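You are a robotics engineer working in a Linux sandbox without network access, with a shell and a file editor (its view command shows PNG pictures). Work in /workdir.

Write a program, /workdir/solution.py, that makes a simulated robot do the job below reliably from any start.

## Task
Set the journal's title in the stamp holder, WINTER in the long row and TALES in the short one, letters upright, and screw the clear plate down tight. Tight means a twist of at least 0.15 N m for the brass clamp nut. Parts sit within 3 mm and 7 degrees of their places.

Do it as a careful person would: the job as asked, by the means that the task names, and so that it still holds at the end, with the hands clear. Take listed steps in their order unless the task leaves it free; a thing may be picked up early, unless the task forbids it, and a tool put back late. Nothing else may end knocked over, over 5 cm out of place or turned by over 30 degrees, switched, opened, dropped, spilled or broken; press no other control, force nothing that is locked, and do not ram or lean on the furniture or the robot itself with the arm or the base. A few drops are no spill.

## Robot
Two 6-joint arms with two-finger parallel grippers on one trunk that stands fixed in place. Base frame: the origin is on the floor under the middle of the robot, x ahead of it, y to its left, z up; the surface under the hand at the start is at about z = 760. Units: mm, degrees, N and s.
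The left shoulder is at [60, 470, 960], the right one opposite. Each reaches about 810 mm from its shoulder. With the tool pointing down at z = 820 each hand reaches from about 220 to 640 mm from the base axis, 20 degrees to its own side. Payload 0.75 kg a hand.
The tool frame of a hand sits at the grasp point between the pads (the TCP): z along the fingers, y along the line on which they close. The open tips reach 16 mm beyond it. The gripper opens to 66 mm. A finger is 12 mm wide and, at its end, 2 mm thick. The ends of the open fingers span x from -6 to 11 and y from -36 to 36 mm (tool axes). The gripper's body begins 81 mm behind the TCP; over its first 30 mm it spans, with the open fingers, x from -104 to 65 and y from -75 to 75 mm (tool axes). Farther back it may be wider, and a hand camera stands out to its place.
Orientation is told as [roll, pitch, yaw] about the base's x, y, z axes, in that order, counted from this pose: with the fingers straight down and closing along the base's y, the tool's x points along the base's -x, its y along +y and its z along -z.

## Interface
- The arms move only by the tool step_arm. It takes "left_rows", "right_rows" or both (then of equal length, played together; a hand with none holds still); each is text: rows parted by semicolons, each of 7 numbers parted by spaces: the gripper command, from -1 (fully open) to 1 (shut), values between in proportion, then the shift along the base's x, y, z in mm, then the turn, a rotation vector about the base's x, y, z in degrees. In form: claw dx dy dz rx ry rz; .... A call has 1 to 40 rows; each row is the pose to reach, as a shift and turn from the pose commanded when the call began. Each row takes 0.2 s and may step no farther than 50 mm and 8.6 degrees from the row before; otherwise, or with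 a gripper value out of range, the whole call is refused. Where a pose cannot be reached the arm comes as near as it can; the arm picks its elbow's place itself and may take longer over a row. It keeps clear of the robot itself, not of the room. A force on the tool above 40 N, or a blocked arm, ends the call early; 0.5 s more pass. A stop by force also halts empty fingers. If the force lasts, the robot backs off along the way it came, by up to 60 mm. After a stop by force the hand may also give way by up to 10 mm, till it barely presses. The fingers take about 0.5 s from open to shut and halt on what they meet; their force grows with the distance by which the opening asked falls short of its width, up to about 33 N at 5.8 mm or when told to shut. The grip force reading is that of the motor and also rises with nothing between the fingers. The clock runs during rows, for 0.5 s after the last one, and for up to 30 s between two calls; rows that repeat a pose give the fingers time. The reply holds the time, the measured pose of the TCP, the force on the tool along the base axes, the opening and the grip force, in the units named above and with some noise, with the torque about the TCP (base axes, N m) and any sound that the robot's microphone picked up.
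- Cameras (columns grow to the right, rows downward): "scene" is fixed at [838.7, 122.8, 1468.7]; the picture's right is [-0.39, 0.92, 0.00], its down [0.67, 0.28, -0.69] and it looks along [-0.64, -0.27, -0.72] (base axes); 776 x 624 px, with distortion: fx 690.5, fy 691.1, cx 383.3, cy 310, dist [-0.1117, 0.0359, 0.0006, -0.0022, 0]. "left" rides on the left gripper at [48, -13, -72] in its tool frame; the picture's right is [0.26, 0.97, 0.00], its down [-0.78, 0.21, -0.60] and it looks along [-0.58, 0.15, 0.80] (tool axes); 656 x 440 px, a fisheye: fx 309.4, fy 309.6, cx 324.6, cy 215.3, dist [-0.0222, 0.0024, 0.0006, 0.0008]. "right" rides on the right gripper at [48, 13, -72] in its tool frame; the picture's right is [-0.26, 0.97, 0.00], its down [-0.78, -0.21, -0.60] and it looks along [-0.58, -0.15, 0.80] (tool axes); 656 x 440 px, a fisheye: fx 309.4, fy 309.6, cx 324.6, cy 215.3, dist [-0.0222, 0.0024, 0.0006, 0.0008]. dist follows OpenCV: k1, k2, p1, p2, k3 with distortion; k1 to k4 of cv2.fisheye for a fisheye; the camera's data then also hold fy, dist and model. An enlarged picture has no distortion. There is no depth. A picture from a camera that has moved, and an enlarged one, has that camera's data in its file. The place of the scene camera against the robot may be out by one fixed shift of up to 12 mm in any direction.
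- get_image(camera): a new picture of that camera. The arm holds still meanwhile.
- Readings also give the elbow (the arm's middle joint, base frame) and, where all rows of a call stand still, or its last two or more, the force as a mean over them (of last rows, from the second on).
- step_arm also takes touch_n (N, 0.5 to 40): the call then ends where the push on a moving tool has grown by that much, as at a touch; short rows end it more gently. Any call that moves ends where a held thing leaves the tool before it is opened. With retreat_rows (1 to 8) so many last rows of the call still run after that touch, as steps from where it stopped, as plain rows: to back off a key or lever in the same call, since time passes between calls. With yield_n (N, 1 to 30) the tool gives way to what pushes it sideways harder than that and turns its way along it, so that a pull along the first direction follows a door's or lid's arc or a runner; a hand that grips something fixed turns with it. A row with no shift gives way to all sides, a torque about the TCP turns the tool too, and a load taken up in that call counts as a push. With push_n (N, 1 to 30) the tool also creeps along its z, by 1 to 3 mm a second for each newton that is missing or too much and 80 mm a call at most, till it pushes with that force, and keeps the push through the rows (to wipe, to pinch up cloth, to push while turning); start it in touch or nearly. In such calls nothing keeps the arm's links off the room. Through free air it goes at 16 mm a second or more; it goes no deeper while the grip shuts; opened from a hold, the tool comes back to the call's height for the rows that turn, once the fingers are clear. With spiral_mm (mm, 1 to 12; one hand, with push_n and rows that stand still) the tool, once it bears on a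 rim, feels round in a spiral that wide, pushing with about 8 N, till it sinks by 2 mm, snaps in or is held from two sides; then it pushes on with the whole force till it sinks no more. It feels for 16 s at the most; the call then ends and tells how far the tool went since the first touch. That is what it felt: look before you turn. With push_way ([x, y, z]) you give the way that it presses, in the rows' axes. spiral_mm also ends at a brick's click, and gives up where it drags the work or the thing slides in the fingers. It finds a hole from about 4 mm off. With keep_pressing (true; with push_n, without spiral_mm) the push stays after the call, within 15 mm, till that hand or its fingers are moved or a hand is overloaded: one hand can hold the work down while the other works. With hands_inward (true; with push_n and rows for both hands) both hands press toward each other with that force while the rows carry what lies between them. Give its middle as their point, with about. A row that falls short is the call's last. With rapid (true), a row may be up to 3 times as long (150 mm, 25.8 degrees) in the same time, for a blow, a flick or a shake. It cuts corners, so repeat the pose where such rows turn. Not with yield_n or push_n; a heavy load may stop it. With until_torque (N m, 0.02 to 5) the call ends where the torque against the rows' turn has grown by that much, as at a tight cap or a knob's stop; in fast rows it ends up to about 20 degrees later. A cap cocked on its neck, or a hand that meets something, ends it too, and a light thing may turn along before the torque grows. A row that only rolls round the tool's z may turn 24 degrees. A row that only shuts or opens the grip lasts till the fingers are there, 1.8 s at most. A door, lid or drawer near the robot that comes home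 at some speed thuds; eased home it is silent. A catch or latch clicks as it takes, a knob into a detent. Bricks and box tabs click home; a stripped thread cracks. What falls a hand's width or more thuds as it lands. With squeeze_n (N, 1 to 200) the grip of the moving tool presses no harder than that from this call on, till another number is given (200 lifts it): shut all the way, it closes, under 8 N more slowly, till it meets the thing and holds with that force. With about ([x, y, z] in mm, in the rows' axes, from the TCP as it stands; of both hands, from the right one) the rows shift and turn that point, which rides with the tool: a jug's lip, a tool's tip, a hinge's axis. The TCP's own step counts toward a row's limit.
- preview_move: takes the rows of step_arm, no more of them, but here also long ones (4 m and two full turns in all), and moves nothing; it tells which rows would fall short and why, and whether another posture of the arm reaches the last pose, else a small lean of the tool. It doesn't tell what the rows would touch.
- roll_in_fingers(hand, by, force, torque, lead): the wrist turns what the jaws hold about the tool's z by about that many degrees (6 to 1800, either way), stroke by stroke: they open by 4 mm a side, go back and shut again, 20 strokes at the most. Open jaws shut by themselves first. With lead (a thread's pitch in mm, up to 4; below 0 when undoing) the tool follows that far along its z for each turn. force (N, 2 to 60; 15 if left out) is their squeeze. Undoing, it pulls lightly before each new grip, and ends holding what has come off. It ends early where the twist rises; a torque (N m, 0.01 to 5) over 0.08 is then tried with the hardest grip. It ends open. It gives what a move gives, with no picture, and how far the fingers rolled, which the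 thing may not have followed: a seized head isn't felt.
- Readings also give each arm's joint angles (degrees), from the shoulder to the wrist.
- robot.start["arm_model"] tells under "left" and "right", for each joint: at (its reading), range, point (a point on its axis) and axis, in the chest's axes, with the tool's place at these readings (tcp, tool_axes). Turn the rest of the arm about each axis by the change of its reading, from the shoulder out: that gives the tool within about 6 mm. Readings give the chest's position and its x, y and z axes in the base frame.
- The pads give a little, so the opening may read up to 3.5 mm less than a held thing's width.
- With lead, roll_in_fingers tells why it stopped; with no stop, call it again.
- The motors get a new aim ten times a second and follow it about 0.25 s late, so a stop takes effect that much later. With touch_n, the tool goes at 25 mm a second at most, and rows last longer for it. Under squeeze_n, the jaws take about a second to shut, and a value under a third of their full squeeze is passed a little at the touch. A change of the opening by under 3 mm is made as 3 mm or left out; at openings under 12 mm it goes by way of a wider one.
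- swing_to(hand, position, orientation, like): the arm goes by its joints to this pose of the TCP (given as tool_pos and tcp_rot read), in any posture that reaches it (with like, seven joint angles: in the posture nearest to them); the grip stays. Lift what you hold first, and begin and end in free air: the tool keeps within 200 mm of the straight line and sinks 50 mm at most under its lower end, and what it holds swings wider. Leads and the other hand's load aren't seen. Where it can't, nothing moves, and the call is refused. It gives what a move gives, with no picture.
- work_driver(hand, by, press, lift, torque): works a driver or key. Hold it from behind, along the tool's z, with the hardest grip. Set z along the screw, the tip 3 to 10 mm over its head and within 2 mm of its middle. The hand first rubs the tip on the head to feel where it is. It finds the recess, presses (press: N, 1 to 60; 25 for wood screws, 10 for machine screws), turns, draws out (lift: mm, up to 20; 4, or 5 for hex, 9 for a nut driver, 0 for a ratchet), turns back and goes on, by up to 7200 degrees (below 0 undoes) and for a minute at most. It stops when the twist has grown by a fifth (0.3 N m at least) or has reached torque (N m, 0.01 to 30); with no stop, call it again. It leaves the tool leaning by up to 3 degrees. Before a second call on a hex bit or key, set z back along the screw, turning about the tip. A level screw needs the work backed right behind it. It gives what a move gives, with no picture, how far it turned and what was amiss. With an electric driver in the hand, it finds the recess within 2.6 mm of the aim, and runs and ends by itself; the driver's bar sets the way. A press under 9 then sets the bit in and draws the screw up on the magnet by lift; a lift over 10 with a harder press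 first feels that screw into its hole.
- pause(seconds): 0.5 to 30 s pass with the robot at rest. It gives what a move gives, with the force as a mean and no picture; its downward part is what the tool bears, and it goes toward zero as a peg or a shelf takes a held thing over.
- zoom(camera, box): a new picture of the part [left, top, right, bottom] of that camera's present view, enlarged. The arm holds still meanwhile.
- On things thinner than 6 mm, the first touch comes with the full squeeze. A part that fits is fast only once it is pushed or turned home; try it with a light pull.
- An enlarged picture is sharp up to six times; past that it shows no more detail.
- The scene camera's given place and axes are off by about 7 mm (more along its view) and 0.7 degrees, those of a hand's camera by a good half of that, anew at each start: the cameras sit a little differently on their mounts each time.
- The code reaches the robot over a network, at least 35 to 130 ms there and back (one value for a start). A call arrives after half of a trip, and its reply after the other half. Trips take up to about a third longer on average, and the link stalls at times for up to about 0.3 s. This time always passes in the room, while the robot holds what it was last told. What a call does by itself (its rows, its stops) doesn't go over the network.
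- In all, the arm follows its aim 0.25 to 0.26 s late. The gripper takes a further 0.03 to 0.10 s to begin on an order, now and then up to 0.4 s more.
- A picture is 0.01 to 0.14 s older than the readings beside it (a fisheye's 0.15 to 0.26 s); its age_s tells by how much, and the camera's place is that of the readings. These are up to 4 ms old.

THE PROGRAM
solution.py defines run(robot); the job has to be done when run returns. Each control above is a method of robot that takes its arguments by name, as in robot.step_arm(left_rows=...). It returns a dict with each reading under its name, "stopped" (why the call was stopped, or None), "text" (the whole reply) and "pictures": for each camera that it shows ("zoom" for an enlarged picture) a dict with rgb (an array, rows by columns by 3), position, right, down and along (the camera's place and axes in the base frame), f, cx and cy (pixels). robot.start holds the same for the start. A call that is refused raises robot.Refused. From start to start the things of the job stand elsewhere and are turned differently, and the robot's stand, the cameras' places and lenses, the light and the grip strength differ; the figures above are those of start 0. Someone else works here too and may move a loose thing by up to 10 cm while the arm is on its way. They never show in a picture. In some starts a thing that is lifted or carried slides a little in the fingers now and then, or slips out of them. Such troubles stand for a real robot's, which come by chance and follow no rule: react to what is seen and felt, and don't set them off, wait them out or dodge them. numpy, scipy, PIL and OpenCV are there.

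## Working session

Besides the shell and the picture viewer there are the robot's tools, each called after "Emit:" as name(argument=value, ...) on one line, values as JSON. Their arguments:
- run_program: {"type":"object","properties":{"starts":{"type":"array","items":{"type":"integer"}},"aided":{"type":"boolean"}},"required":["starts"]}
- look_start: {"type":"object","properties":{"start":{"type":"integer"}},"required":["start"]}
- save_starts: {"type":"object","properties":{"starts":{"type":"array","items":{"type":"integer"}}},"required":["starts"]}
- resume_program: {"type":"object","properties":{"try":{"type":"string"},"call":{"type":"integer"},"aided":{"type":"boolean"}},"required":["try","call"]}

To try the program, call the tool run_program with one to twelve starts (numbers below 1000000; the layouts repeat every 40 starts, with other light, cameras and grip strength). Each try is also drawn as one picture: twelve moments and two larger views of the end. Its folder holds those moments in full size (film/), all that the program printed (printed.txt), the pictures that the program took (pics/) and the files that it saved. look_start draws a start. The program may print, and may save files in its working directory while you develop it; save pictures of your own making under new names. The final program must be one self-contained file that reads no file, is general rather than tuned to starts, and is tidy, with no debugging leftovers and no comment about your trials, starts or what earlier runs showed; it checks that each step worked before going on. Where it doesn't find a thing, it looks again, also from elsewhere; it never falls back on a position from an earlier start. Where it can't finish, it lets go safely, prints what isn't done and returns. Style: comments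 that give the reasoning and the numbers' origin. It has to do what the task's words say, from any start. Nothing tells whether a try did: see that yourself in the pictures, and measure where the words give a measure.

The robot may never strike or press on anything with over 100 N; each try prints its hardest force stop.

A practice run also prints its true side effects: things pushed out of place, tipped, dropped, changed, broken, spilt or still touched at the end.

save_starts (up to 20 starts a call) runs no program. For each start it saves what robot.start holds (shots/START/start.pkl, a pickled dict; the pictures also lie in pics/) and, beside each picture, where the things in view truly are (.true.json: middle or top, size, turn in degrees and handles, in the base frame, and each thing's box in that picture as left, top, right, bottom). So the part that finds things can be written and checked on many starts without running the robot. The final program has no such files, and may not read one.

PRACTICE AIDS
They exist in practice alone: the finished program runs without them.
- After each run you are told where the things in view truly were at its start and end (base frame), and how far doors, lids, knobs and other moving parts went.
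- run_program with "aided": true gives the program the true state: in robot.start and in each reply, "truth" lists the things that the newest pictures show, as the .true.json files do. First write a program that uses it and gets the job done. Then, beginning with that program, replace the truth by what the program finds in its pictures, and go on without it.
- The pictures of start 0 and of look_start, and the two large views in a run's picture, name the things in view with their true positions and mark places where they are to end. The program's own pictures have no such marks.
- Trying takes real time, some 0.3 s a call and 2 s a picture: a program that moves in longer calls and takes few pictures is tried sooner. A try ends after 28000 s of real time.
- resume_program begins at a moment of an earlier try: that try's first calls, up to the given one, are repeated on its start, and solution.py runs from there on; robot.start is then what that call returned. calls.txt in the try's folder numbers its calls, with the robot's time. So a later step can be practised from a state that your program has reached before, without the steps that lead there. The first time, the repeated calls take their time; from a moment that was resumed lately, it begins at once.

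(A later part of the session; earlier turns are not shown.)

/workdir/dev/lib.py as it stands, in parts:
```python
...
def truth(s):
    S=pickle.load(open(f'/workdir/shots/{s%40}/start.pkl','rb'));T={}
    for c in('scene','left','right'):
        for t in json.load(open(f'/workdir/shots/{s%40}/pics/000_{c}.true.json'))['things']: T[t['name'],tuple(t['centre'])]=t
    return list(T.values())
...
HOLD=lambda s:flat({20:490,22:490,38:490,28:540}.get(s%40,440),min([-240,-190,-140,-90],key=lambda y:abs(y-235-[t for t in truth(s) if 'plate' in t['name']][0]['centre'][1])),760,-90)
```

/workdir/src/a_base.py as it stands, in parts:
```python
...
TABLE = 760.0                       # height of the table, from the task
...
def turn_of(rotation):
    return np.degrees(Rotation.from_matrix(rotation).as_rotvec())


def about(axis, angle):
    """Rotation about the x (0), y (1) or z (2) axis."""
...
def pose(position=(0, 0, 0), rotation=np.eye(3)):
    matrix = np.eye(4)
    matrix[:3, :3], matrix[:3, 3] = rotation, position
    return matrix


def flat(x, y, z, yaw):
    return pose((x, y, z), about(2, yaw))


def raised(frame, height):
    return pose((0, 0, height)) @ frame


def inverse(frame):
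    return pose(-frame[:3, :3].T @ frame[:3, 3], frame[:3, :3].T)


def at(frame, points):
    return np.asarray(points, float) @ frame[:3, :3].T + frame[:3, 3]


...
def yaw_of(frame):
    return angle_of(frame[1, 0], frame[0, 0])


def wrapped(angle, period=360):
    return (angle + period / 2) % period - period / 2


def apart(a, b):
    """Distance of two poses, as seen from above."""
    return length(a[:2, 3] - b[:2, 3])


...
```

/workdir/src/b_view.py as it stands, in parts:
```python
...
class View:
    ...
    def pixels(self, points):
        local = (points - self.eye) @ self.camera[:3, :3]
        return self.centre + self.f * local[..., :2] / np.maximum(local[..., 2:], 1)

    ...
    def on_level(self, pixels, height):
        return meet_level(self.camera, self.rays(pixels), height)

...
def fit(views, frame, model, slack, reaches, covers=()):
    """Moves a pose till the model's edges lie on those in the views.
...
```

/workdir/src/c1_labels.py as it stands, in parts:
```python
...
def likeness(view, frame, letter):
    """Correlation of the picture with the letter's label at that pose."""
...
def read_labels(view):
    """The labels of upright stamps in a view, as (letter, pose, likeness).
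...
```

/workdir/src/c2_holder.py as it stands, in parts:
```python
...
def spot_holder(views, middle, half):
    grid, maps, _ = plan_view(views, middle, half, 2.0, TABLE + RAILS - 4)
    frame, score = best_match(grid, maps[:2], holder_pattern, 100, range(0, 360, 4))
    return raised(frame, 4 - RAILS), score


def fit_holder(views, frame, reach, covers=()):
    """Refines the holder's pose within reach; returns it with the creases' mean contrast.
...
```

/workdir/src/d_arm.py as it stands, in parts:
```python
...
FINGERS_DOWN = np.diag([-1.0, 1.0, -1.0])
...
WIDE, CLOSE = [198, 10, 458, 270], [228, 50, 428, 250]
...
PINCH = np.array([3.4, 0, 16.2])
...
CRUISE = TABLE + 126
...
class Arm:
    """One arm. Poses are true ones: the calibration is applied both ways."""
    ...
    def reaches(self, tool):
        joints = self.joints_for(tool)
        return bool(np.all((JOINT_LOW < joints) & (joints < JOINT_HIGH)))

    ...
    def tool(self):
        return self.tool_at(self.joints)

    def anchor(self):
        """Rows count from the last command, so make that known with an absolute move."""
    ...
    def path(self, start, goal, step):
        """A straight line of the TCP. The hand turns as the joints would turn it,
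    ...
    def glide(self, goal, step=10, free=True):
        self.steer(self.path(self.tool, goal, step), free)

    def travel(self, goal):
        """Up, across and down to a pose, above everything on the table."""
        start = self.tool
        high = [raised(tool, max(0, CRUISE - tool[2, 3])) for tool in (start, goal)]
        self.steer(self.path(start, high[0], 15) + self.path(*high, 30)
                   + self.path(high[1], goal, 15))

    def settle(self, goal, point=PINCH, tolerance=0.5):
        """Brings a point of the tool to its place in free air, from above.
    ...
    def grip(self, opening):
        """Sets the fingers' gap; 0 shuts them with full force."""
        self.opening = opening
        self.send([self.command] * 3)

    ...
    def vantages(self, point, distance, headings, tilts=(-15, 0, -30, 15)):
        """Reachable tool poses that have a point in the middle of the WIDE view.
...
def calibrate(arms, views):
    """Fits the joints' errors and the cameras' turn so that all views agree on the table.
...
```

```bash
cd /workdir; cat src/d_arm.py; cat dev/e2.py dev/lib.py dev/build.py
```

```text
# ---------------------------------------------------------------- the arms

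# Links, from robot.start["arm_model"]: the upper arm has a crank at the elbow.
UPPER_ARM, CRANK, FOREARM, HAND = 300.0, 59.55, 300.0, 199.8
# Joint ranges kept to: inside the model's, and clear of the stretched elbow
# and the straight wrist, where small moves of the tool need large ones.
JOINT_LOW = np.array([-150, -80, 24, -110, 22, -166])
JOINT_HIGH = np.array([150, 65, 165, 110, 120, 166])
# The soft joints rest DROOP beyond their command and trail it by FRICTION in
# either direction (both measured; DROOP is followed up as the arm moves).
DROOP = np.array([0, 1.15, 0.45, 0, -0.05, 0])
FRICTION = np.array([0.14, 0.78, 0.36, 0.1, 0.2, 0.1])
FINGERS_DOWN = np.diag([-1.0, 1.0, -1.0])
# The hand cameras in their tool frames, from the task.
MOUNTS = {"left": pose((48, -13, -72), turn((-31.2, -24.01, 72.45))),
          "right": pose((48, 13, -72), turn((-25.7, -33.38, 100.78)))}
# Parts of the hand picture to enlarge: 56 degrees wide ahead of the fingers,
# and 40 degrees wide round their tips.
WIDE, CLOSE = [198, 10, 458, 270], [228, 50, 428, 250]
WIDE_OPEN = 66.0
# The fingers toe in, so they hold with their tips, whose middle is at PINCH.
PINCH = np.array([3.4, 0, 16.2])
# At this height of the TCP a hanging stamp clears the studs by 15 mm.
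CRUISE = TABLE + 126


def finger_hulls(width):
    """Convex parts of both fingers in the tool frame, measured on silhouettes."""
    blade = np.vstack([corners((-1.54, 8.41), (-0.07, 1.67), [16.2]),
                       corners((-30, 21.1), (8.9, 33.9), [-52])])
    root = corners((-30, 19), (12, 70), (-30, -52))
    return [(part + (0, width / 2, 0)) * (1, side, 1) for part in (blade, root) for side in (1, -1)]


class Arm:
    """One arm. Poses are true ones: the calibration is applied both ways."""

    def __init__(self, robot, side):
        self.robot, self.side = robot, side
        self.shoulder = np.add(robot.start["chest position"],
                               robot.start["arm_model"][side]["point"][1]).round()
        self.errors, self.mount = np.zeros((3, 6)), MOUNTS[side]
        self.droop, self.friction, self.sense = DROOP.copy(), FRICTION.copy(), np.zeros(6)
        self.opening, self.cast = WIDE_OPEN, np.zeros(2)
        self.read(robot.start)
        self.command = self.joints - self.droop

    def forward(self, joints):
        waist = about(2, joints[0])
        forearm = waist @ about(1, joints[1] + joints[2])
        hand = forearm @ about(2, joints[3]) @ about(1, joints[4]) @ about(2, joints[5])
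        elbow = self.shoulder + waist @ about(1, joints[1]) @ (CRANK, 0, UPPER_ARM)
        return pose(elbow + FOREARM * forearm[:, 2] + HAND * hand[:, 2], hand)

    def solve(self, tool):
        """Joint angles for a tool pose, with the elbow up and the wrist unflipped."""
        wrist = tool[:3, 3] - HAND * tool[:3, 2] - self.shoulder
        span, upper = length(wrist), np.hypot(CRANK, UPPER_ARM)
        waist, lean = angle_of(wrist[1], wrist[0]), angle_of(length(wrist[:2]), wrist[2])
        shoulder = (lean - angle_of(CRANK, UPPER_ARM)
                    - arc_of((upper ** 2 + span ** 2 - FOREARM ** 2) / (2 * upper * span)))
        forearm = lean + arc_of((FOREARM ** 2 + span ** 2 - upper ** 2) / (2 * FOREARM * span))
        hand = (about(2, waist) @ about(1, forearm)).T @ tool[:3, :3]
        return np.array([waist, shoulder, forearm - shoulder, angle_of(hand[1, 2], hand[0, 2]),
                         arc_of(hand[2, 2]), angle_of(hand[2, 1], -hand[2, 0])])

    def misreading(self, joints):
        """A joint's true angle less its reading: an offset and a wave of two per turn."""
        phase = np.radians(2 * joints)
        return self.errors[0] + self.errors[1] * np.sin(phase) + self.errors[2] * np.cos(phase)

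    def tool_at(self, joints):
        return self.forward(joints + self.misreading(joints))

    def joints_for(self, tool):
        joints = self.solve(tool)
        return joints - self.misreading(joints - self.errors[0])

    def reaches(self, tool):
        joints = self.joints_for(tool)
        return bool(np.all((JOINT_LOW < joints) & (joints < JOINT_HIGH)))

    def read(self, reply):
        rotation = Rotation.from_euler("xyz", reply[self.side + "_tcp_rot"], degrees=True)
        self.joints = self.solve(pose(reply[self.side + "_tool_pos"],
                                      rotation.as_matrix() @ FINGERS_DOWN))
        self.width = reply[self.side + "_gripper_width"]
        self.reply = reply

    @property
    def tool(self):
        return self.tool_at(self.joints)

    def anchor(self):
        """Rows count from the last command, so make that known with an absolute move."""
        self.command = self.solve(raised(self.forward(self.joints - self.droop), 3))
        aim = self.forward(self.command)
        angles = Rotation.from_matrix(aim[:3, :3] @ FINGERS_DOWN).as_euler("xyz", degrees=True)
        self.read(self.robot.swing_to(hand=self.side, position=aim[:3, 3].tolist(),
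                                      orientation=angles.tolist(),
                                      like=list(self.reply[self.side + "_joint angles"])))

    def send(self, commands, **options):
        """Plays joint commands as rows of step_arm."""
        for first in range(0, len(commands), 40):
            batch, origin = commands[first:first + 40], self.forward(self.command)
            rows = [np.r_[1 - 2 * self.opening / WIDE_OPEN, aim[:3, 3] - origin[:3, 3],
                          turn_of(aim[:3, :3] @ origin[:3, :3].T)]
                    for aim in map(self.forward, batch)]
            text = ";".join(" ".join(f"{value:.3f}" for value in row) for row in rows)
            self.read(self.robot.step_arm(**{self.side + "_rows": text}, **options))
            self.command = batch[-1]
            if self.reply["stopped"]:
                self.command = self.joints - self.droop
                raise Trouble(f"the {self.side} arm was stopped: {self.reply['stopped']}")

    def steer(self, path, free=True):
        """Follows joint angles, leading each joint by its friction.

        A joint that need not move keeps its command, and so stays stuck where it
        is. In free air, the error at the end refines droop and friction.
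        """
        commands, start = [self.command], self.joints
        last = start
        for joints in path:
            moving = abs(joints - last) > 0.06
            self.sense = np.where(moving, np.sign(joints - last), self.sense)
            last = np.where(moving, joints, last)
            commands.append(np.where(moving, joints - self.droop + self.sense * self.friction,
                                     commands[-1]))
        self.send(commands[1:] + commands[-1:])
        if free:
            error = np.clip(self.joints - last, -0.6, 0.6) * (last != start)
            self.droop += 0.4 * error
            self.friction = np.clip(self.friction - 0.15 * self.sense * error, FRICTION / 2, FRICTION * 2)

    def path(self, start, goal, step):
        """A straight line of the TCP. The hand turns as the joints would turn it,
        which keeps the twist joint inside its range."""
        a, b = self.solve(start), self.solve(goal)
        hands = [self.forward(a + (b - a) * t)[:3, :3] for t in np.linspace(0, 1, 7)]
        swing = sum(length(turn_of(p.T @ q)) for p, q in zip(hands, hands[1:]))
        count = int(max(length(goal[:3, 3] - start[:3, 3]) / step, swing / 5.5)) + 1
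        return [self.joints_for(pose(start[:3, 3] + (goal[:3, 3] - start[:3, 3]) * t,
                                     self.forward(a + (b - a) * t)[:3, :3]))
                for t in np.arange(1, count + 1) / count]

    def glide(self, goal, step=10, free=True):
        self.steer(self.path(self.tool, goal, step), free)

    def travel(self, goal):
        """Up, across and down to a pose, above everything on the table."""
        start = self.tool
        high = [raised(tool, max(0, CRUISE - tool[2, 3])) for tool in (start, goal)]
        self.steer(self.path(start, high[0], 15) + self.path(*high, 30)
                   + self.path(high[1], goal, 15))

    def settle(self, goal, point=PINCH, tolerance=0.5):
        """Brings a point of the tool to its place in free air, from above.

        The joints stick and slip by 0.3 degrees. That is 2 mm at the waist but
        half of it at the wrist, so the last of the level error is left to the wrist.
        """
        def miss():
            return at(goal, point) - at(self.tool, point)

        for _ in range(4):
            above = raised(goal, max(8, -miss()[2] / 2))
            self.steer(self.path(self.tool, above, 12) + self.path(above, goal, 4))
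            if length(miss()[:2]) < 2 and abs(miss()[2]) < 1.3:
                break
        for _ in range(5):
            if length(miss()[:2]) < tolerance:
                break
            levers = [at(self.tool_at(self.joints + np.eye(6)[i]), point) - at(self.tool, point)
                      for i in (3, 4)]
            change = np.zeros(6)
            change[3:5] = np.linalg.solve(np.transpose(levers)[:2], miss()[:2])
            # A run-up frees a joint that so small a step would not move.
            run_up = KICK * np.sign(change) * (abs(change) > 0.06)
            self.steer([self.joints + change - run_up] * 2 + [self.joints + change])

    def grip(self, opening):
        """Sets the fingers' gap; 0 shuts them with full force."""
        self.opening = opening
        self.send([self.command] * 3)

    def look(self, box=WIDE):
        # A picture is up to 0.26 s old, so the arm must have been still for longer.
        self.read(self.robot.pause(seconds=0.5))
        return View(self.robot.zoom(camera=self.side, box=box)["pictures"]["zoom"], self)

    def vantages(self, point, distance, headings, tilts=(-15, 0, -30, 15)):
        """Reachable tool poses that have a point in the middle of the WIDE view.

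        At no tilt the fingers point down and the view slants by 23 degrees toward
        the heading; a negative tilt makes it steeper.
        """
        sight = at(self.mount, distance * np.array([0, -0.24, 0.97]))
        for tilt, heading in itertools.product(tilts, headings):
            rotation = about(2, heading) @ about(1, -tilt) @ FINGERS_DOWN
            tool = pose(point - rotation @ sight, rotation)
            if self.reaches(tool) and self.reaches(raised(tool, max(0, CRUISE - tool[2, 3]))):
                yield tool


KICK = 0.6


# ---------------------------------------------------------------- calibration

def table_features(view):
    """SIFT features of the table's pattern: their lines of sight and descriptors."""
    step = 0.5
    grid = level_grid(view.on_level(np.array([[328, 328]]), TABLE)[0], 190, step, TABLE)
    light = view.values(LIGHT, grid)
    pattern = np.clip(128 + 600 * (light / (cv2.GaussianBlur(light, (0, 0), 12) + 1) - 1), 0, 255)
    usable = view.shows(grid) & (length(grid - view.eye) < 340) & (view.values(WARM, grid) < 0.5)
    keys, descriptors = cv2.SIFT_create(900, contrastThreshold=0.008).detectAndCompute(
        pattern.astype(np.uint8), cv2.erode(usable.astype(np.uint8), disc(8)))
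    points = grid[0, 0] + step * np.array([(*key.pt, 0) for key in keys]).reshape(-1, 3)
    return points, view.rays(view.pixels(points)), descriptors


def table_matches(views):
    """Per pair of views, the lines of sight to the same spots of the table."""
    features, matches = [table_features(view) for view in views], []
    for i, j in itertools.combinations(range(len(views)), 2):
        (points_i, rays_i, looks_i), (points_j, rays_j, looks_j) = features[i], features[j]
        # Uncalibrated views disagree by up to 45 mm, less than the pattern's repeat.
        near = length(points_i[:, None] - points_j) < 45
        if near.sum() < 50:
            continue
        pairs = np.array([(found[0].queryIdx, found[0].trainIdx) for found in
                          cv2.BFMatcher().knnMatch(looks_i, looks_j, 2, near.astype(np.uint8))
                          if len(found) == 2 and found[0].distance < 0.75 * found[1].distance])
        if len(pairs) < 8:
            continue
        a, b = points_i[pairs[:, 0], :2].copy(), points_j[pairs[:, 1], :2].copy()
        _, agree = cv2.estimateAffine2D(a, b, ransacReprojThreshold=1.2)
        if agree is not None and agree.sum() >= 8:
            pairs = pairs[agree[:, 0] > 0][:60]
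            matches.append((i, j, rays_i[pairs[:, 0]], rays_j[pairs[:, 1]]))
    return matches


def find_fingers(arm, views):
    """Shifts the camera's mount till the fingers' outline lies on that in the views."""
    def model(view, frame):
        edges = np.vstack([outline(view, frame, blade, LIGHT, -1, 1.0)
                           for blade in finger_hulls(view.width)[:2]])
        return edges[edges[:, 2] > -10]

    for view in views:
        view.place(np.eye(4))
        view.hidden[:] = 0
    fingers, share, _ = fit(views, np.eye(4), model, (4, 4, 7, 0.01, 0.01, 0.01), (9, 5, 2, 1, 0.5))
    if share > 0.5:
        arm.mount = inverse(fingers) @ arm.mount
    for view in views:
        view.place()
    return share


def table_colour(views):
    """WARM and RED of the table in one camera: it is the brighter half of what is seen."""
    light, warm, red = np.hstack([np.array(view.channels)[:, ::8, ::8].reshape(3, -1) for view in views])
    bright = light > np.median(light)
    return np.array([np.median(warm[bright]), np.median(red[bright])])


def calibrate(arms, views):
    """Fits the joints' errors and the cameras' turn so that all views agree on the table.

    Returns the median disagreement that is left.
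    """
    for arm in arms:
        own = [view for view in views if view.arm is arm]
        find_fingers(arm, own)
        arm.cast = table_colour(own)
    mounts, matches = [arm.mount for arm in arms], table_matches(views)
    # Expected sizes of the offsets, the waves and the mount's turn, as measured.
    spread = np.r_[1.2, 0.5, 0.5, 3, 1.5, 3, [0.3] * 12, [0.4] * 3]

    def disagreement(values):
        for arm, mount, errors in zip(arms, mounts, values.reshape(len(arms), -1) * spread):
            arm.errors = errors[:18].reshape(3, 6)
            arm.mount = pose(PINCH, turn(errors[18:])) @ pose(-PINCH) @ mount
        cameras = [view.arm.tool_at(view.joints) @ view.arm.mount for view in views]
        return np.vstack([meet_level(cameras[i], a, TABLE) - meet_level(cameras[j], b, TABLE)
                          for i, j, a, b in matches])[:, :2]

    values = np.zeros(len(arms) * len(spread))
    for scale in (6, 1.5, 0.4):
        values = least_squares(lambda x: np.r_[disagreement(x).ravel() / scale, 0.7 * x],
                               values, loss="cauchy", max_nfev=12).x
    left = np.median(length(disagreement(values)))
    for view in views:
        view.place()
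    return left
import pickle,traceback,time
np.set_printoptions(precision=2,suppress=True,linewidth=200)
def pack(v): return dict(rgb=v.rgb,f=v.f,cx=v.centre[0],cy=v.centre[1],side=v.arm.side,joints=v.joints,width=v.width,tag=getattr(v,'tag',''))
def run(robot):
    D=dict(views=[],log=[],start={k:v for k,v in robot.start.items() if k!='pictures'});arms=[Arm(robot,s) for s in('left','right')]
    try: go(robot,arms,D)
    except Exception: print(traceback.format_exc()[-500:])
    D['views']=[pack(v) for v in D['views']];D['cal']={a.side:(a.offsets,a.mount) for a in arms};pickle.dump(D,open('log.pkl','wb'))
def park(a): a.travel(pose((300,np.sign(a.shoulder[1])*360,960),FINGERS_DOWN))
def go(robot,arms,D):
    global KICK
    L,R=arms;V=D['views']
    for a in arms: a.anchor();park(a)
    for a,spots in((L,((330,200,-90),(480,200,0),(540,50,0),(420,60,180),(320,50,90),(340,-90,-90),(330,-70,0))),(R,((330,-70,90),(340,-130,180),(490,-120,0),(490,-280,90),(330,-280,-90),(340,-450,180),(490,-450,0)))):
        for x,y,h in spots:
            T=next(a.vantages(np.array([x,y,TABLE+30]),225,[h,h+30,h-30,h+60,h-60]));a.travel(T);V.append(a.look());V[-1].tag='survey'
        park(a)
    t=time.process_time();left,sd,m=calibrate(arms,V);D['log'].append(('cal',left,sd,[(i,j,len(a)) for i,j,a,b in m],time.process_time()-t))
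    tr=robot.start['truth'];pl=[t for t in tr if 'plate' in t['name']][0]
    rng=np.random.default_rng(0)
    for k in range(12):
        KICK=(0,.6)[k%2];G=pose((400+rng.uniform(0,60),-170+rng.uniform(-50,50),880),about(2,90)@FINGERS_DOWN);P=PINCH+(0,0,28)
        R.travel(raised(G,15));R.glide(G);t=R.reply['time'];e0=at(R.tool,P)-at(G,P);m=R.settle(G,P,.3);t=R.reply['time']-t;e=[at(R.tool,P)-at(G,P)];G=R.tool
        for d in(3,6,12): R.glide(raised(G,-d),3);e.append(at(R.tool,P)-at(raised(G,-d),P))
        D['log'].append(('settle',KICK,t,e0,e))
import glob,pickle,json,sys,time
for _f in sorted(glob.glob('/workdir/src/*.py')): exec(compile(open(_f).read(),_f,'exec'))
sys.path.insert(0,'/workdir/dev');from mont import mont
np.set_printoptions(precision=2,suppress=True,linewidth=200)
class Fake: pass
def load_run(d,only=None):
    D=pickle.load(open(glob.glob(f'/workdir/runs/{d}')[0]+'/log.pkl','rb'));r=Fake();r.start=D['start'];A={s:Arm(r,s) for s in('left','right')};V=[]
    for s in A:
        if np.ndim(D['cal'][s][0])==2: A[s].errors,A[s].mount=D['cal'][s]
    for i,p in enumerate(D['views']):
        if only and not only(i,p): continue
        if 'rgb' not in p: p=dict(p,rgb=cv2.imdecode(p['png'],1))
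        a=A[p['side']];a.joints,a.width=p['joints'],p['width'];v=View(p,a);v.tag=p['tag'];v.extra=p.get('extra');v.index=i;V.append(v)
    for s in A:
        if 'cast' in D: A[s].cast=D['cast'][s]
        elif V: A[s].cast=table_colour([v for v in V if v.arm is A[s]] or V)
    return D,A,V
def bgr(v,g=1): return np.ascontiguousarray((255*(v.rgb[...,::-1]/255)**g).astype(np.uint8))
def dots(im,v,P,col=(0,255,0),s=1,r=1):
    for p in v.pixels(np.asarray(P,float).reshape(-1,3)): cv2.circle(im,tuple(np.clip(((p+.5)*s-.5)*8,-1e5,1e5).round().astype(int).tolist()),int(8*r),col,-1,16,3)
    return im
def truth(s):
    S=pickle.load(open(f'/workdir/shots/{s%40}/start.pkl','rb'));T={}
    for c in('scene','left','right'):
        for t in json.load(open(f'/workdir/shots/{s%40}/pics/000_{c}.true.json'))['things']: T[t['name'],tuple(t['centre'])]=t
    return list(T.values())
def align(s,V):
    """rigid map from true base frame to the calibrated one, from labels"""
    tr=[t for t in truth(s) if t['name'].startswith('letter') and t['name'].endswith('stamp') and not t['tilt']];P=[];Q=[]
    for v in V:
        for k,T,sc in read_labels(v):
            c=min(tr,key=lambda t:length(t['centre'][:2]-T[:2,3]));p=np.add(c['centre'],(0,0,21))
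            if length(p[:2]-T[:2,3])<16 and c['name'][7].upper()==k: P.append(p);Q.append(v.on_level(v.pixels(T[None,:3,3]),p[2])[0])
    x=least_squares(lambda x:(at(flat(x[0],x[1],0,x[2]),P)-Q).ravel(),np.zeros(3),loss='soft_l1').x;return flat(x[0],x[1],0,x[2])
HOLD=lambda s:flat({20:490,22:490,38:490,28:540}.get(s%40,440),min([-240,-190,-140,-90],key=lambda y:abs(y-235-[t for t in truth(s) if 'plate' in t['name']][0]['centre'][1])),760,-90)
import sys,re
out=[]
for f in sys.argv[1:]:
    out.append(re.sub(r'^from (vis|lab|kin0|geo|see|arm|parts|job) import \*\n','',open(f).read(),flags=re.M))
open('/workdir/solution.py','w').write('\n'.join(out))
```

```bash
cd /workdir; cat dev/survey.py; python3 - <<'E'
import sys; sys.path.insert(0,'dev')
from lib import *
for s in (0,3):
    for t in truth(s): print(s,t['name'],t['centre'],t.get('size'),t.get('turn'),t.get('tilt'),{k:v for k,v in t.items() if k not in('name','centre','size','turn','tilt','box')})
E
```

```text
import json,pickle,glob,numpy as np,cv2
for s in range(40):
    th={}
    for c in ['scene','left','right']:
        for t in json.load(open(f'shots/{s}/pics/000_{c}.true.json'))['things']:
            th[(t['name'],tuple(t['centre']))]=t
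    d=pickle.load(open(f'shots/{s}/start.pkl','rb'))
    p=d['pictures']['scene']
    print('==',s,'cam',p['position'],p['rgb'].shape,round(p['f']),'L',d['left_tool_pos'],'R',d['right_tool_pos'],'sh',d['arm_model']['left']['point'][1],d['chest position'], d['pictures']['left']['rgb'].shape,d['pictures']['left']['f'])
    out=[]
    for k,t in sorted(th.items()):
        n=t['name'].replace('letter ','').replace(' stamp','')
        out.append(f"{n}:{t['centre'][0]:.0f},{t['centre'][1]:.0f},{t['centre'][2]:.0f}/{t['yaw']:.0f}"+(f"/T{t['tilt']}" if t['tilt'] else ''))
    print('  ',' '.join(out))
0 letter a stamp [446.0, 147.0, 781.0] [14.0, 14.0, 42.0] None 0 {'yaw': -137.0, 'foot_top_z': [760.0, 802.0]}
0 letter e stamp [487.0, 72.0, 781.0] [14.0, 14.0, 42.0] None 0 {'yaw': 144.0, 'foot_top_z': [760.0, 802.0]}
0 letter e stamp [416.0, 51.0, 787.0] [14.0, 14.0, 42.0] None 0 {'yaw': -90.0, 'foot_top_z': [766.0, 808.0]}
0 letter i stamp [370.0, 153.0, 787.0] [14.0, 14.0, 42.0] None 0 {'yaw': -90.0, 'foot_top_z': [766.0, 808.0]}
0 letter l stamp [448.0, 89.0, 767.0] [14.0, 14.0, 42.0] None 90 {'yaw': 92.0, 'foot_top_z': [760.0, 774.0]}
0 letter n stamp [370.0, 119.0, 787.0] [14.0, 14.0, 42.0] None 0 {'yaw': -85.0, 'foot_top_z': [766.0, 808.0]}
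0 letter r stamp [324.0, 153.0, 787.0] [14.0, 14.0, 42.0] None 0 {'yaw': -90.0, 'foot_top_z': [766.0, 808.0]}
0 letter s stamp [324.0, 119.0, 787.0] [14.0, 14.0, 42.0] None 0 {'yaw': -90.0, 'foot_top_z': [766.0, 808.0]}
0 letter t stamp [324.0, 85.0, 787.0] [14.0, 14.0, 42.0] None 0 {'yaw': -90.0, 'foot_top_z': [766.0, 808.0]}
0 letter t stamp [324.0, 51.0, 787.0] [14.0, 14.0, 42.0] None 0 {'yaw': -90.0, 'foot_top_z': [766.0, 808.0]}
0 letter w stamp [324.0, 17.0, 787.0] [14.0, 14.0, 42.0] None 0 {'yaw': -90.0, 'foot_top_z': [766.0, 808.0]}
0 clear clamp plate [406.0, -358.0, 779.0] [180.0, 54.0, 6.0] None 0 {'yaw': -86.0, 'foot_top_z': [776.0, 782.0]}
0 brass clamp nut [325.0, -346.0, 775.0] [24.0, 23.0, 14.0] None 0 {'yaw': -117.0, 'foot_top_z': [768.0, 782.0]}
0 brass clamp nut [338.0, -418.0, 775.0] [24.0, 23.0, 14.0] None 0 {'yaw': -139.0, 'foot_top_z': [768.0, 782.0]}
0 letter p stamp [370.0, 17.0, 787.0] [14.0, 14.0, 42.0] None 0 {'yaw': -90.0, 'foot_top_z': [766.0, 808.0]}
0 stamp holder [440.0, -140.0, 793.0] [190.0, 90.0, 66.0] None 0 {'yaw': -90.0, 'foot_top_z': [760.0, 826.0]}
3 letter a stamp [416.0, 53.0, 787.0] [14.0, 14.0, 42.0] None 0 {'yaw': -90.0, 'foot_top_z': [766.0, 808.0]}
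3 letter e stamp [416.0, -15.0, 787.0] [14.0, 14.0, 42.0] None 0 {'yaw': -90.0, 'foot_top_z': [766.0, 808.0]}
3 letter e stamp [467.0, 56.0, 767.0] [14.0, 14.0, 42.0] None 90 {'yaw': -72.0, 'foot_top_z': [760.0, 774.0]}
3 letter i stamp [370.0, 53.0, 787.0] [14.0, 14.0, 42.0] None 0 {'yaw': -90.0, 'foot_top_z': [766.0, 808.0]}
3 letter l stamp [457.0, -39.0, 781.0] [14.0, 14.0, 42.0] None 0 {'yaw': 142.0, 'foot_top_z': [760.0, 802.0]}
3 letter n stamp [498.0, -48.0, 781.0] [14.0, 14.0, 42.0] None 0 {'yaw': 28.0, 'foot_top_z': [760.0, 802.0]}
3 letter r stamp [324.0, 53.0, 787.0] [14.0, 14.0, 42.0] None 0 {'yaw': -90.0, 'foot_top_z': [766.0, 808.0]}
3 letter s stamp [324.0, 19.0, 787.0] [14.0, 14.0, 42.0] None 0 {'yaw': -90.0, 'foot_top_z': [766.0, 808.0]}
3 letter t stamp [446.0, 3.0, 781.0] [14.0, 14.0, 42.0] None 0 {'yaw': 20.0, 'foot_top_z': [760.0, 802.0]}
3 letter t stamp [324.0, -49.0, 787.0] [14.0, 14.0, 42.0] None 0 {'yaw': -90.0, 'foot_top_z': [766.0, 808.0]}
3 letter w stamp [264.0, -38.0, 767.0] [14.0, 14.0, 42.0] None 90 {'yaw': -144.0, 'foot_top_z': [760.0, 774.0]}
3 clear clamp plate [380.0, -477.0, 779.0] [180.0, 54.0, 6.0] None 0 {'yaw': -93.0, 'foot_top_z': [776.0, 782.0]}
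3 brass clamp nut [315.0, -439.0, 775.0] [24.0, 23.0, 14.0] None 0 {'yaw': -93.0, 'foot_top_z': [768.0, 782.0]}
3 brass clamp nut [475.0, -519.0, 767.0] [24.0, 23.0, 14.0] None 0 {'yaw': 1.0, 'foot_top_z': [760.0, 774.0]}
3 letter d stamp [416.0, 19.0, 787.0] [14.0, 14.0, 42.0] None 0 {'yaw': -90.0, 'foot_top_z': [766.0, 808.0]}
3 letter o stamp [370.0, -49.0, 787.0] [14.0, 14.0, 42.0] None 0 {'yaw': -90.0, 'foot_top_z': [766.0, 808.0]}
```

View /workdir/start0/pics/000_scene.png

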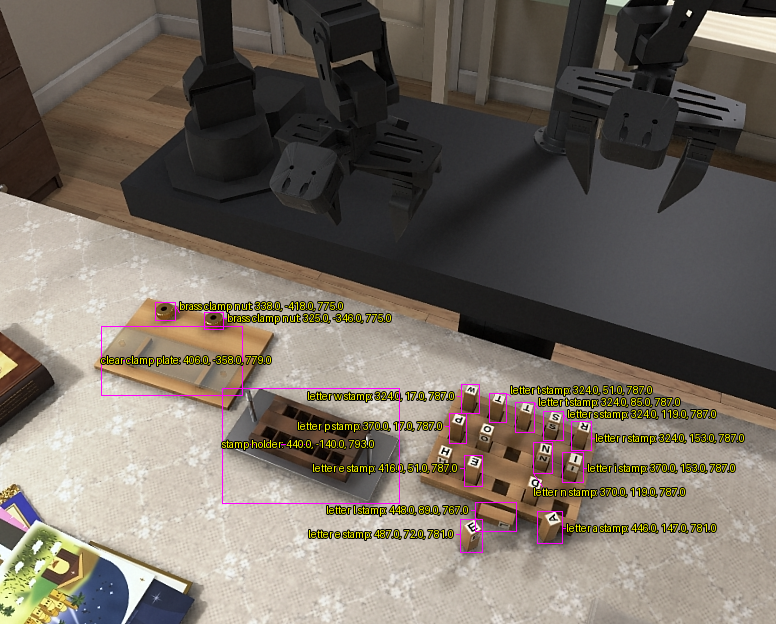

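```bash
cd /workdir; head -c 900 runs/010_start0/calls.txt; echo; tail -n 2 runs/010_start0/calls.txt | cut -c1-200; ls runs/010_start0; du -sh runs; df -h . | tail -1; python3 - <<'E'
import sys; sys.path.insert(0,'dev')
from lib import *
for s in range(40):
    T=truth(s);o=[]
    for t in T:
        if t['name'].startswith('letter') and t['centre'][2]<786: o.append(f"{t['name'][7].upper()}{'_' if t['tilt'] else ''}({t['centre'][0]:.0f},{t['centre'][1]:.0f})")
    print(s,HOLD(s)[:2,3].astype(int),' '.join(o))
E
```

```text
1 0.8 s swing_to
2 4.1 s step_arm
3 4.9 s swing_to
4 8.0 s step_arm
5 12.7 s step_arm
6 13.8 s pause
7 14.0 s zoom
8 18.7 s step_arm
9 19.8 s pause
10 19.9 s zoom
11 22.4 s step_arm
12 23.5 s pause
13 23.7 s zoom
14 31.6 s step_arm
15 32.7 s pause
16 32.8 s zoom
17 41.5 s step_arm
18 44.8 s step_arm
19 46.0 s pause
20 46.1 s zoom
21 54.0 s step_arm
22 55.1 s pause
23 55.2 s zoom
24 57.9 s step_arm
25 59.1 s pause
26 59.2 s zoom
27 63.3 s step_arm
28 67.9 s step_arm
29 69.1 s pause
30 69.2 s zoom
31 73.8 s step_arm
32 75.0 s pause
33 75.1 s zoom
34 83.8 s step_arm
35 86.0 s step_arm
36 87.2 s pause
37 87.3 s zoom
38 94.2 s step_arm
39 95.3 s pause
40 95.4 s zoom
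41 103.5 s step_arm
42 104.6 s pause
43 104.7 s zoom
44 108.2 s step_arm
45 109.5 s pause
46 109.6 s zoom
47 116.5 s step_arm
48 117.6 s pause
49 117.7 s zoom
50 120.4 s step_arm
51 130.9 s step_arm
52 131.9 s step_arm
53 133.0 s 
181 297.5 s step_arm
182 298.7 s step_arm
calls.txt
film
film.png
log.pkl
pics
printed.txt
solution.py
683M	runs
/dev/vda        252G  2.3G   79G   3% /
0 [ 440 -140] A(446,147) E(487,72) L_(448,89)
1 [ 440 -140] I(472,56) L(448,177) W(307,-12)
2 [ 440 -140] L(475,52) W(318,-12)
3 [ 440 -240] E_(467,56) L(457,-39) N(498,-48) T(446,3) W_(264,-38)
4 [ 440 -240] E(500,-23) I(446,48)
5 [ 440 -140] N(478,65)
6 [ 440 -140] I(460,72) T(493,54) W(294,175)
7 [ 440 -140] E_(465,119) S(471,54) T(448,178)
8 [ 440 -240] E(481,-19) E(447,-24)
9 [ 440 -240] A(495,-19) L(449,-34)
10 [ 440 -140] E(493,61) N(450,116) R_(453,61) T(481,160)
11 [ 440 -140] E(449,102) E(476,57)
12 [ 440 -140] E(491,55) T(445,82) W(353,-11)
13 [ 440 -240] A(449,-13) N(499,55) W_(317,-124)
14 [ 440 -240] A(491,-29) L(451,-21)
15 [ 440 -140] E(485,71)
16 [ 440 -240] N(445,30) R(460,-22)
17 [ 440 -240] E(450,-21) E(447,15) L(447,55)
18 [ 440 -240] A(476,-15) I(449,67) L(444,-43)
19 [ 440 -240] I(487,-49) L(449,55) T(472,-18)
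20 [ 490 -190] R(499,38)
21 [ 440 -240] E(482,-45) T_(471,46) T(446,-12) W_(274,-11)
22 [ 490 -190] E(498,15) N(542,21)
23 [ 440 -240] A(449,-2) E(461,-44) I(494,-20) W(253,-35)
24 [ 440 -140] A(445,149) E(473,80) W_(306,-40)
25 [ 440 -190] E(500,30) I_(466,29)
26 [ 440 -140] E(467,83) I(449,135) R(499,72) W_(299,208)
27 [ 440 -240] I_(447,24) L(449,-11) T(501,-42)
28 [ 540 -140] E(547,152) E(594,59) N(556,65) S(470,85)
29 [ 440 -240] E(478,-21) L(447,-35)
30 [ 440 -140] E(448,158) N_(464,104) R(457,53) W(299,-3)
31 [ 440 -240] A(464,1) R(499,-18)
32 [ 440 -240] E(485,-38) T(447,73)
33 [440 -90] E(469,132) E(461,105) L(446,211) T(500,114) W(349,-19)
34 [ 440 -140] I(449,101) S(491,60)
35 [ 440 -190] L_(450,49) N(498,8) W(308,-61)
36 [440 -90] A(446,151) E(470,203) N(488,101)
37 [ 440 -140] E(482,74) W(295,97)
38 [ 490 -190] E(540,32) I(495,51) L_(502,127) T(502,19)
39 [ 440 -140] L(445,132) T(446,56) T(478,55)
```

```bash
cd /workdir; cat > dev/h.py <<'E'
import pickle,traceback,time
np.set_printoptions(precision=2,suppress=True,linewidth=200)
D=dict(views=[],log=[],calls=[]);TAG=['']
class Proxy:
    def __init__(s,r): s.r=r;s.start=r.start;s.Refused=r.Refused;s.n=0
    def __getattr__(s,k):
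        f=getattr(s.r,k)
        def g(**a):
            r=f(**a);s.n+=1
            D['calls'].append((s.n,k,{x:y for x,y in r.items() if x not in('pictures','text','truth')},r['text'] if k not in('step_arm','zoom','pause') or r.get('stopped') else '',r.get('truth') if k=='zoom' else None));return r
        return g
_look=Arm.look
def look(a,box=WIDE):
    v=_look(a,box);D['views'].append(dict(png=cv2.imencode('.png',v.rgb)[1],f=v.f,cx=v.centre[0],cy=v.centre[1],side=a.side,joints=v.joints,width=v.width,tag=TAG[0],extra=dict(call=a.robot.n)));return v
Arm.look=look
def log(*a): D['log'].append(a)
def save(arms):
    D['cal']={a.side:(a.errors,a.mount) for a in arms};D['cast']={a.side:a.cast for a in arms};pickle.dump(D,open('log.pkl','wb'))
E
cat > dev/e3.py <<'E'
def run(robot):
    D['start']={k:v for k,v in robot.start.items() if k!='pictures'};robot=Proxy(robot);arms=[Arm(robot,s) for s in('left','right')]
    try: go(robot,arms)
    except Exception: print(traceback.format_exc()[-500:])
    save(arms)
def park(a): a.travel(pose((300,np.sign(a.shoulder[1])*360,960),FINGERS_DOWN))
def grasp(h,t,d=13): return pose((0,0,-d),about(2,h)@about(1,t)@FINGERS_DOWN)@pose(-PINCH)
def pick(a,k,S,G):
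    a.opening=24;a.travel(raised(S@G,35));TAG[0]='hover';v=a.look(CLOSE)
    S2,sh,n=fit([v],S,lambda *_:LABEL_EDGES[k],(3,3,3,.3,.3,5),(1.5,.7,.3));log('hover',k,S,S2,sh,likeness(v,S2,k));S=flat(*S2[:3,3],yaw_of(S2))
    a.settle(S@G,tolerance=.7);log('pre',at(inverse(S)@a.tool,PINCH));TAG[0]='open';a.look(CLOSE);a.grip(0);H=inverse(a.tool)@S;log('grip',a.width,a.reply[a.side+'_finger_force'],at(inverse(S)@a.tool,PINCH))
    TAG[0]='shut';a.look(CLOSE);a.glide(raised(a.tool,30),5,False);a.travel(raised(a.tool,CRUISE-a.tool[2,3]));TAG[0]='held';a.look(CLOSE);D['views'][-1]['extra'].update(k=k,H=H)
    H=inverse(G)@pose((at(G@H,(0,0,0))*(1,0,1)));return H
def go(robot,arms):
    L,R=arms;V=[];TAG[0]='survey'
    for a in arms: a.anchor();park(a)
    for a,spots in((L,((330,200,-90),(480,200,0),(540,50,0),(420,60,180),(320,50,90),(340,-90,-90),(330,-70,0))),(R,((330,-70,90),(340,-130,180),(490,-120,0),(490,-280,90),(330,-280,-90),(340,-450,180),(490,-450,0),(400,-560,-90)))):
        for x,y,h in spots:
            T=next(a.vantages(np.array([x,y,TABLE+30]),225,[h,h+30,h-30,h+60,h-60]));a.travel(T);V.append(a.look())
        park(a)
    log('cal',calibrate(arms,V))
    Hd,sc=spot_holder(V[7:],(450,-180),220);Hd=Hd if wrapped(yaw_of(Hd))<0 else Hd@flat(0,0,0,180);W=[];TAG[0]='holder'
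    for h in(0,90,-90):
        R.travel(next(R.vantages(at(Hd,(0,0,26)),170,[h,h+20,h-20])));W.append(R.look())
    Hd,c=fit_holder(W,Hd,3);log('holder',Hd,c)
    found=[]
    for v in V:
        for k,T,sc in read_labels(v):
            if all(apart(T,f[1])>12 for f in found): found.append((k,flat(*v.on_level(v.pixels(T[None,:3,3]),808 if T[2,3]>805 else 802)[0],yaw_of(T))))
    log('found',found);n=0
    for k,x,y in TITLE:
        P=Hd@pose((x,y,FLOOR+42))
        c=[(i,grasp(h,t)) for t in(0,15,-15) for h in(0,180) for i,f in enumerate(found) if f[0]==k and all(R.reaches(raised(Q@grasp(h,t),z)) for Q in(f[1],P) for z in(0,105))]
        if not c: continue
        i,G=c[0];H=pick(R,k,found.pop(i)[1],G);foot=at(H,(0,0,-42));T=P@inverse(H)
        R.travel(raised(T,45));TAG[0]='over';R.look(CLOSE);D['views'][-1]['extra'].update(k=k,H=H,P=P)
        R.settle(raised(T,23),foot,.4);TAG[0]='rim';R.look(CLOSE);D['views'][-1]['extra'].update(k=k,H=H,P=P)
        e=[at(inverse(P)@R.tool,foot)+(0,0,42)];T=raised(R.tool,-e[0][2])
        for z in(15,1):
            R.glide(raised(T,z),3,False);e.append(at(inverse(P)@R.tool,foot)+(0,0,42));e.append(R.reply['right_ft_force'])
        log('insert',k,e);TAG[0]='in';R.look(CLOSE);D['views'][-1]['extra'].update(k=k,H=H,P=P)
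        R.grip(22);R.glide(raised(R.tool,35),6);TAG[0]='left';v=R.look(CLOSE);S2,sh,_=fit([v],P,lambda *_:LABEL_EDGES[k],(3,3,3,1,1,5),(1.5,.7,.3));log('placed',k,(inverse(P)@S2)[:3,3],turn_of((inverse(P)@S2)[:3,:3]),likeness(v,S2,k));n+=1
        if n==5: break
    park(R)
    for k,S in found:
        c=[grasp(h,t) for t in(0,15,-15) for h in(0,180) if all(L.reaches(raised(S@grasp(h,t),z)) for z in(0,105))]
        if k in'DHOP' or not c: continue
        H=pick(L,k,S,c[0]);P=next(P for P in(flat(265,y,802,yaw) for y in(110,90) for yaw in(-90,0,90,180)) if L.reaches(raised(P@inverse(H),100)));T=P@inverse(H);foot=at(H,(0,0,-42))
        L.travel(raised(T,15));L.glide(raised(T,4),4);L.glide(raised(T,-1),1.5,False);log('set',at(inverse(P)@L.tool,foot)+(0,0,42));L.grip(26);L.glide(raised(L.tool,35),6);TAG[0]='left';v=L.look(CLOSE);log('stood',P,read_labels(v));break
    park(L)
E
cd dev; python3 build.py ../src/*.py h.py e3.py
```

```text
(no output)
```

Emit:
run_program(starts=[3,4], aided=true)

```text
start 3: the program ran to its end; ended at 494 s after 290 calls; force stops 0; side effects: none; picture: runs/011_start3/film.png
truly, at the start (base frame, mm): letter a stamp middle [416.0, 53.0, 787.0], turned -90.0 degrees; letter e stamp middle [416.0, -15.0, 787.0], turned -90.0 degrees; letter e stamp middle [467.0, 56.0, 767.0], turned -72.0 degrees; letter i stamp middle [370.0, 53.0, 787.0], turned -90.0 degrees; letter l stamp middle [457.0, -39.0, 781.0], turned 142.0 degrees; letter n stamp middle [498.0, -48.0, 781.0], turned 28.0 degrees; letter r stamp middle [324.0, 53.0, 787.0], turned -90.0 degrees; letter s stamp middle [324.0, 19.0, 787.0], turned -90.0 degrees; letter t stamp middle [446.0, 3.0, 781.0], turned 20.0 degrees; letter t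 stamp middle [324.0, -49.0, 787.0], turned -90.0 degrees; letter w stamp middle [264.0, -38.0, 767.0], turned -144.0 degrees; clear clamp plate middle [380.0, -477.0, 779.0], turned -93.0 degrees; brass clamp nut middle [315.0, -439.0, 775.0], turned -93.0 degrees; brass clamp nut middle [475.0, -519.0, 767.0], turned 1.0 degrees; letter d stamp middle [416.0, 19.0, 787.0], turned -90.0 degrees; letter o stamp middle [370.0, -49.0, 787.0], turned -90.0 degrees
truly, at the end (base frame, mm): letter a stamp middle [410.0, 61.0, 787.0], turned -91.0 degrees; letter e stamp middle [465.0, -353.0, 767.0], turned 22.0 degrees; letter e stamp middle [467.0, 56.0, 767.0], turned -72.0 degrees; letter i stamp middle [458.0, -225.0, 791.0], turned 1.0 degrees; letter l stamp middle [457.0, -39.0, 781.0], turned 142.0 degrees; letter n stamp middle [492.0, -117.0, 767.0], turned 91.0 degrees; letter r stamp middle [457.0, -274.0, 789.0], turned -89.0 degrees; letter s stamp middle [318.0, 28.0, 787.0], turned -90.0 degrees; letter t stamp middle [449.0, 2.0, 781.0], turned 18.0 degrees; letter t stamp middle [458.0, -257.0, 789.0], turned -89.0 degrees; letter w stamp middle [264.0, -38.0, 767.0], turned -144.0 degrees; clear clamp plate middle [380.0, -477.0, 779.0], turned -93.0 degrees; brass clamp nut middle [315.0, -439.0, 775.0], turned -93.0 degrees; brass clamp nut middle [475.0, -519.0, 767.0], turned 1.0 degrees; small parts board middle [352.0, -475.0, 768.0], turned -93.0 degrees; stamp holder middle [439.0, -231.0, 793.0], turned -89.0 degrees
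truly, parts that move: journal cover turns from 0 (shut) to 192 (open) degrees: -0 at the start, -0 to -0 on the way, -0 at the end

start 4: the program ran to its end; ended at 382 s after 243 calls; force stops 0; side effects: none; picture: runs/011_start4/film.png
truly, at the start (base frame, mm): letter a stamp middle [416.0, 53.0, 787.0], turned -90.0 degrees; letter e stamp middle [500.0, -23.0, 781.0], turned 79.0 degrees; letter e stamp middle [416.0, -49.0, 787.0], turned -90.0 degrees; letter i stamp middle [446.0, 48.0, 781.0], turned -18.0 degrees; letter l stamp middle [370.0, 19.0, 787.0], turned -90.0 degrees; letter n stamp middle [370.0, -15.0, 787.0], turned -90.0 degrees; letter r stamp middle [324.0, 53.0, 787.0], turned -90.0 degrees; letter s stamp middle [324.0, 19.0, 787.0], turned -90.0 degrees; letter t stamp middle [324.0, -15.0, 787.0], turned -90.0 degrees; letter t stamp middle [324.0, -49.0, 787.0], turned -90.0 degrees; letter w stamp middle [324.0, -83.0, 787.0], turned -90.0 degrees; clear clamp plate middle [388.0, -475.0, 779.0], turned -90.0 degrees; brass clamp nut middle [476.0, -443.0, 767.0], turned 152.0 degrees; brass clamp nut middle [306.0, -471.0, 775.0], turned -111.0 degrees; letter d stamp middle [416.0, 19.0, 787.0], turned -90.0 degrees; letter o stamp middle [370.0, -49.0, 787.0], turned -90.0 degrees
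truly, at the end (base frame, mm): letter a stamp middle [415.0, 52.0, 787.0], turned -90.0 degrees; letter e stamp middle [500.0, -23.0, 781.0], turned 79.0 degrees; letter e stamp middle [458.0, -266.0, 789.0], turned -90.0 degrees; letter i stamp middle [257.0, 113.0, 781.0], turned -91.0 degrees; letter l stamp middle [369.0, 18.0, 787.0], turned -90.0 degrees; letter n stamp middle [458.0, -231.0, 789.0], turned -90.0 degrees; letter r stamp middle [458.0, -283.0, 789.0], turned -91.0 degrees; letter s stamp middle [323.0, 18.0, 787.0], turned -90.0 degrees; letter t stamp middle [324.0, -16.0, 787.0], turned -90.0 degrees; letter t stamp middle [458.0, -248.0, 789.0], turned -90.0 degrees; letter w stamp middle [458.0, -197.0, 789.0], turned -90.0 degrees; clear clamp plate middle [388.0, -475.0, 779.0], turned -90.0 degrees; brass clamp nut middle [476.0, -443.0, 767.0], turned 152.0 degrees; brass clamp nut middle [306.0, -471.0, 775.0], turned -111.0 degrees; small parts board middle [360.0, -475.0, 768.0], turned -90.0 degrees; stamp holder middle [440.0, -240.0, 793.0], turned -90.0 degrees
truly, parts that move: journal cover turns from 0 (shut) to 192 (open) degrees: -0 at the start, -0 to -0 on the way, -0 at the end
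```

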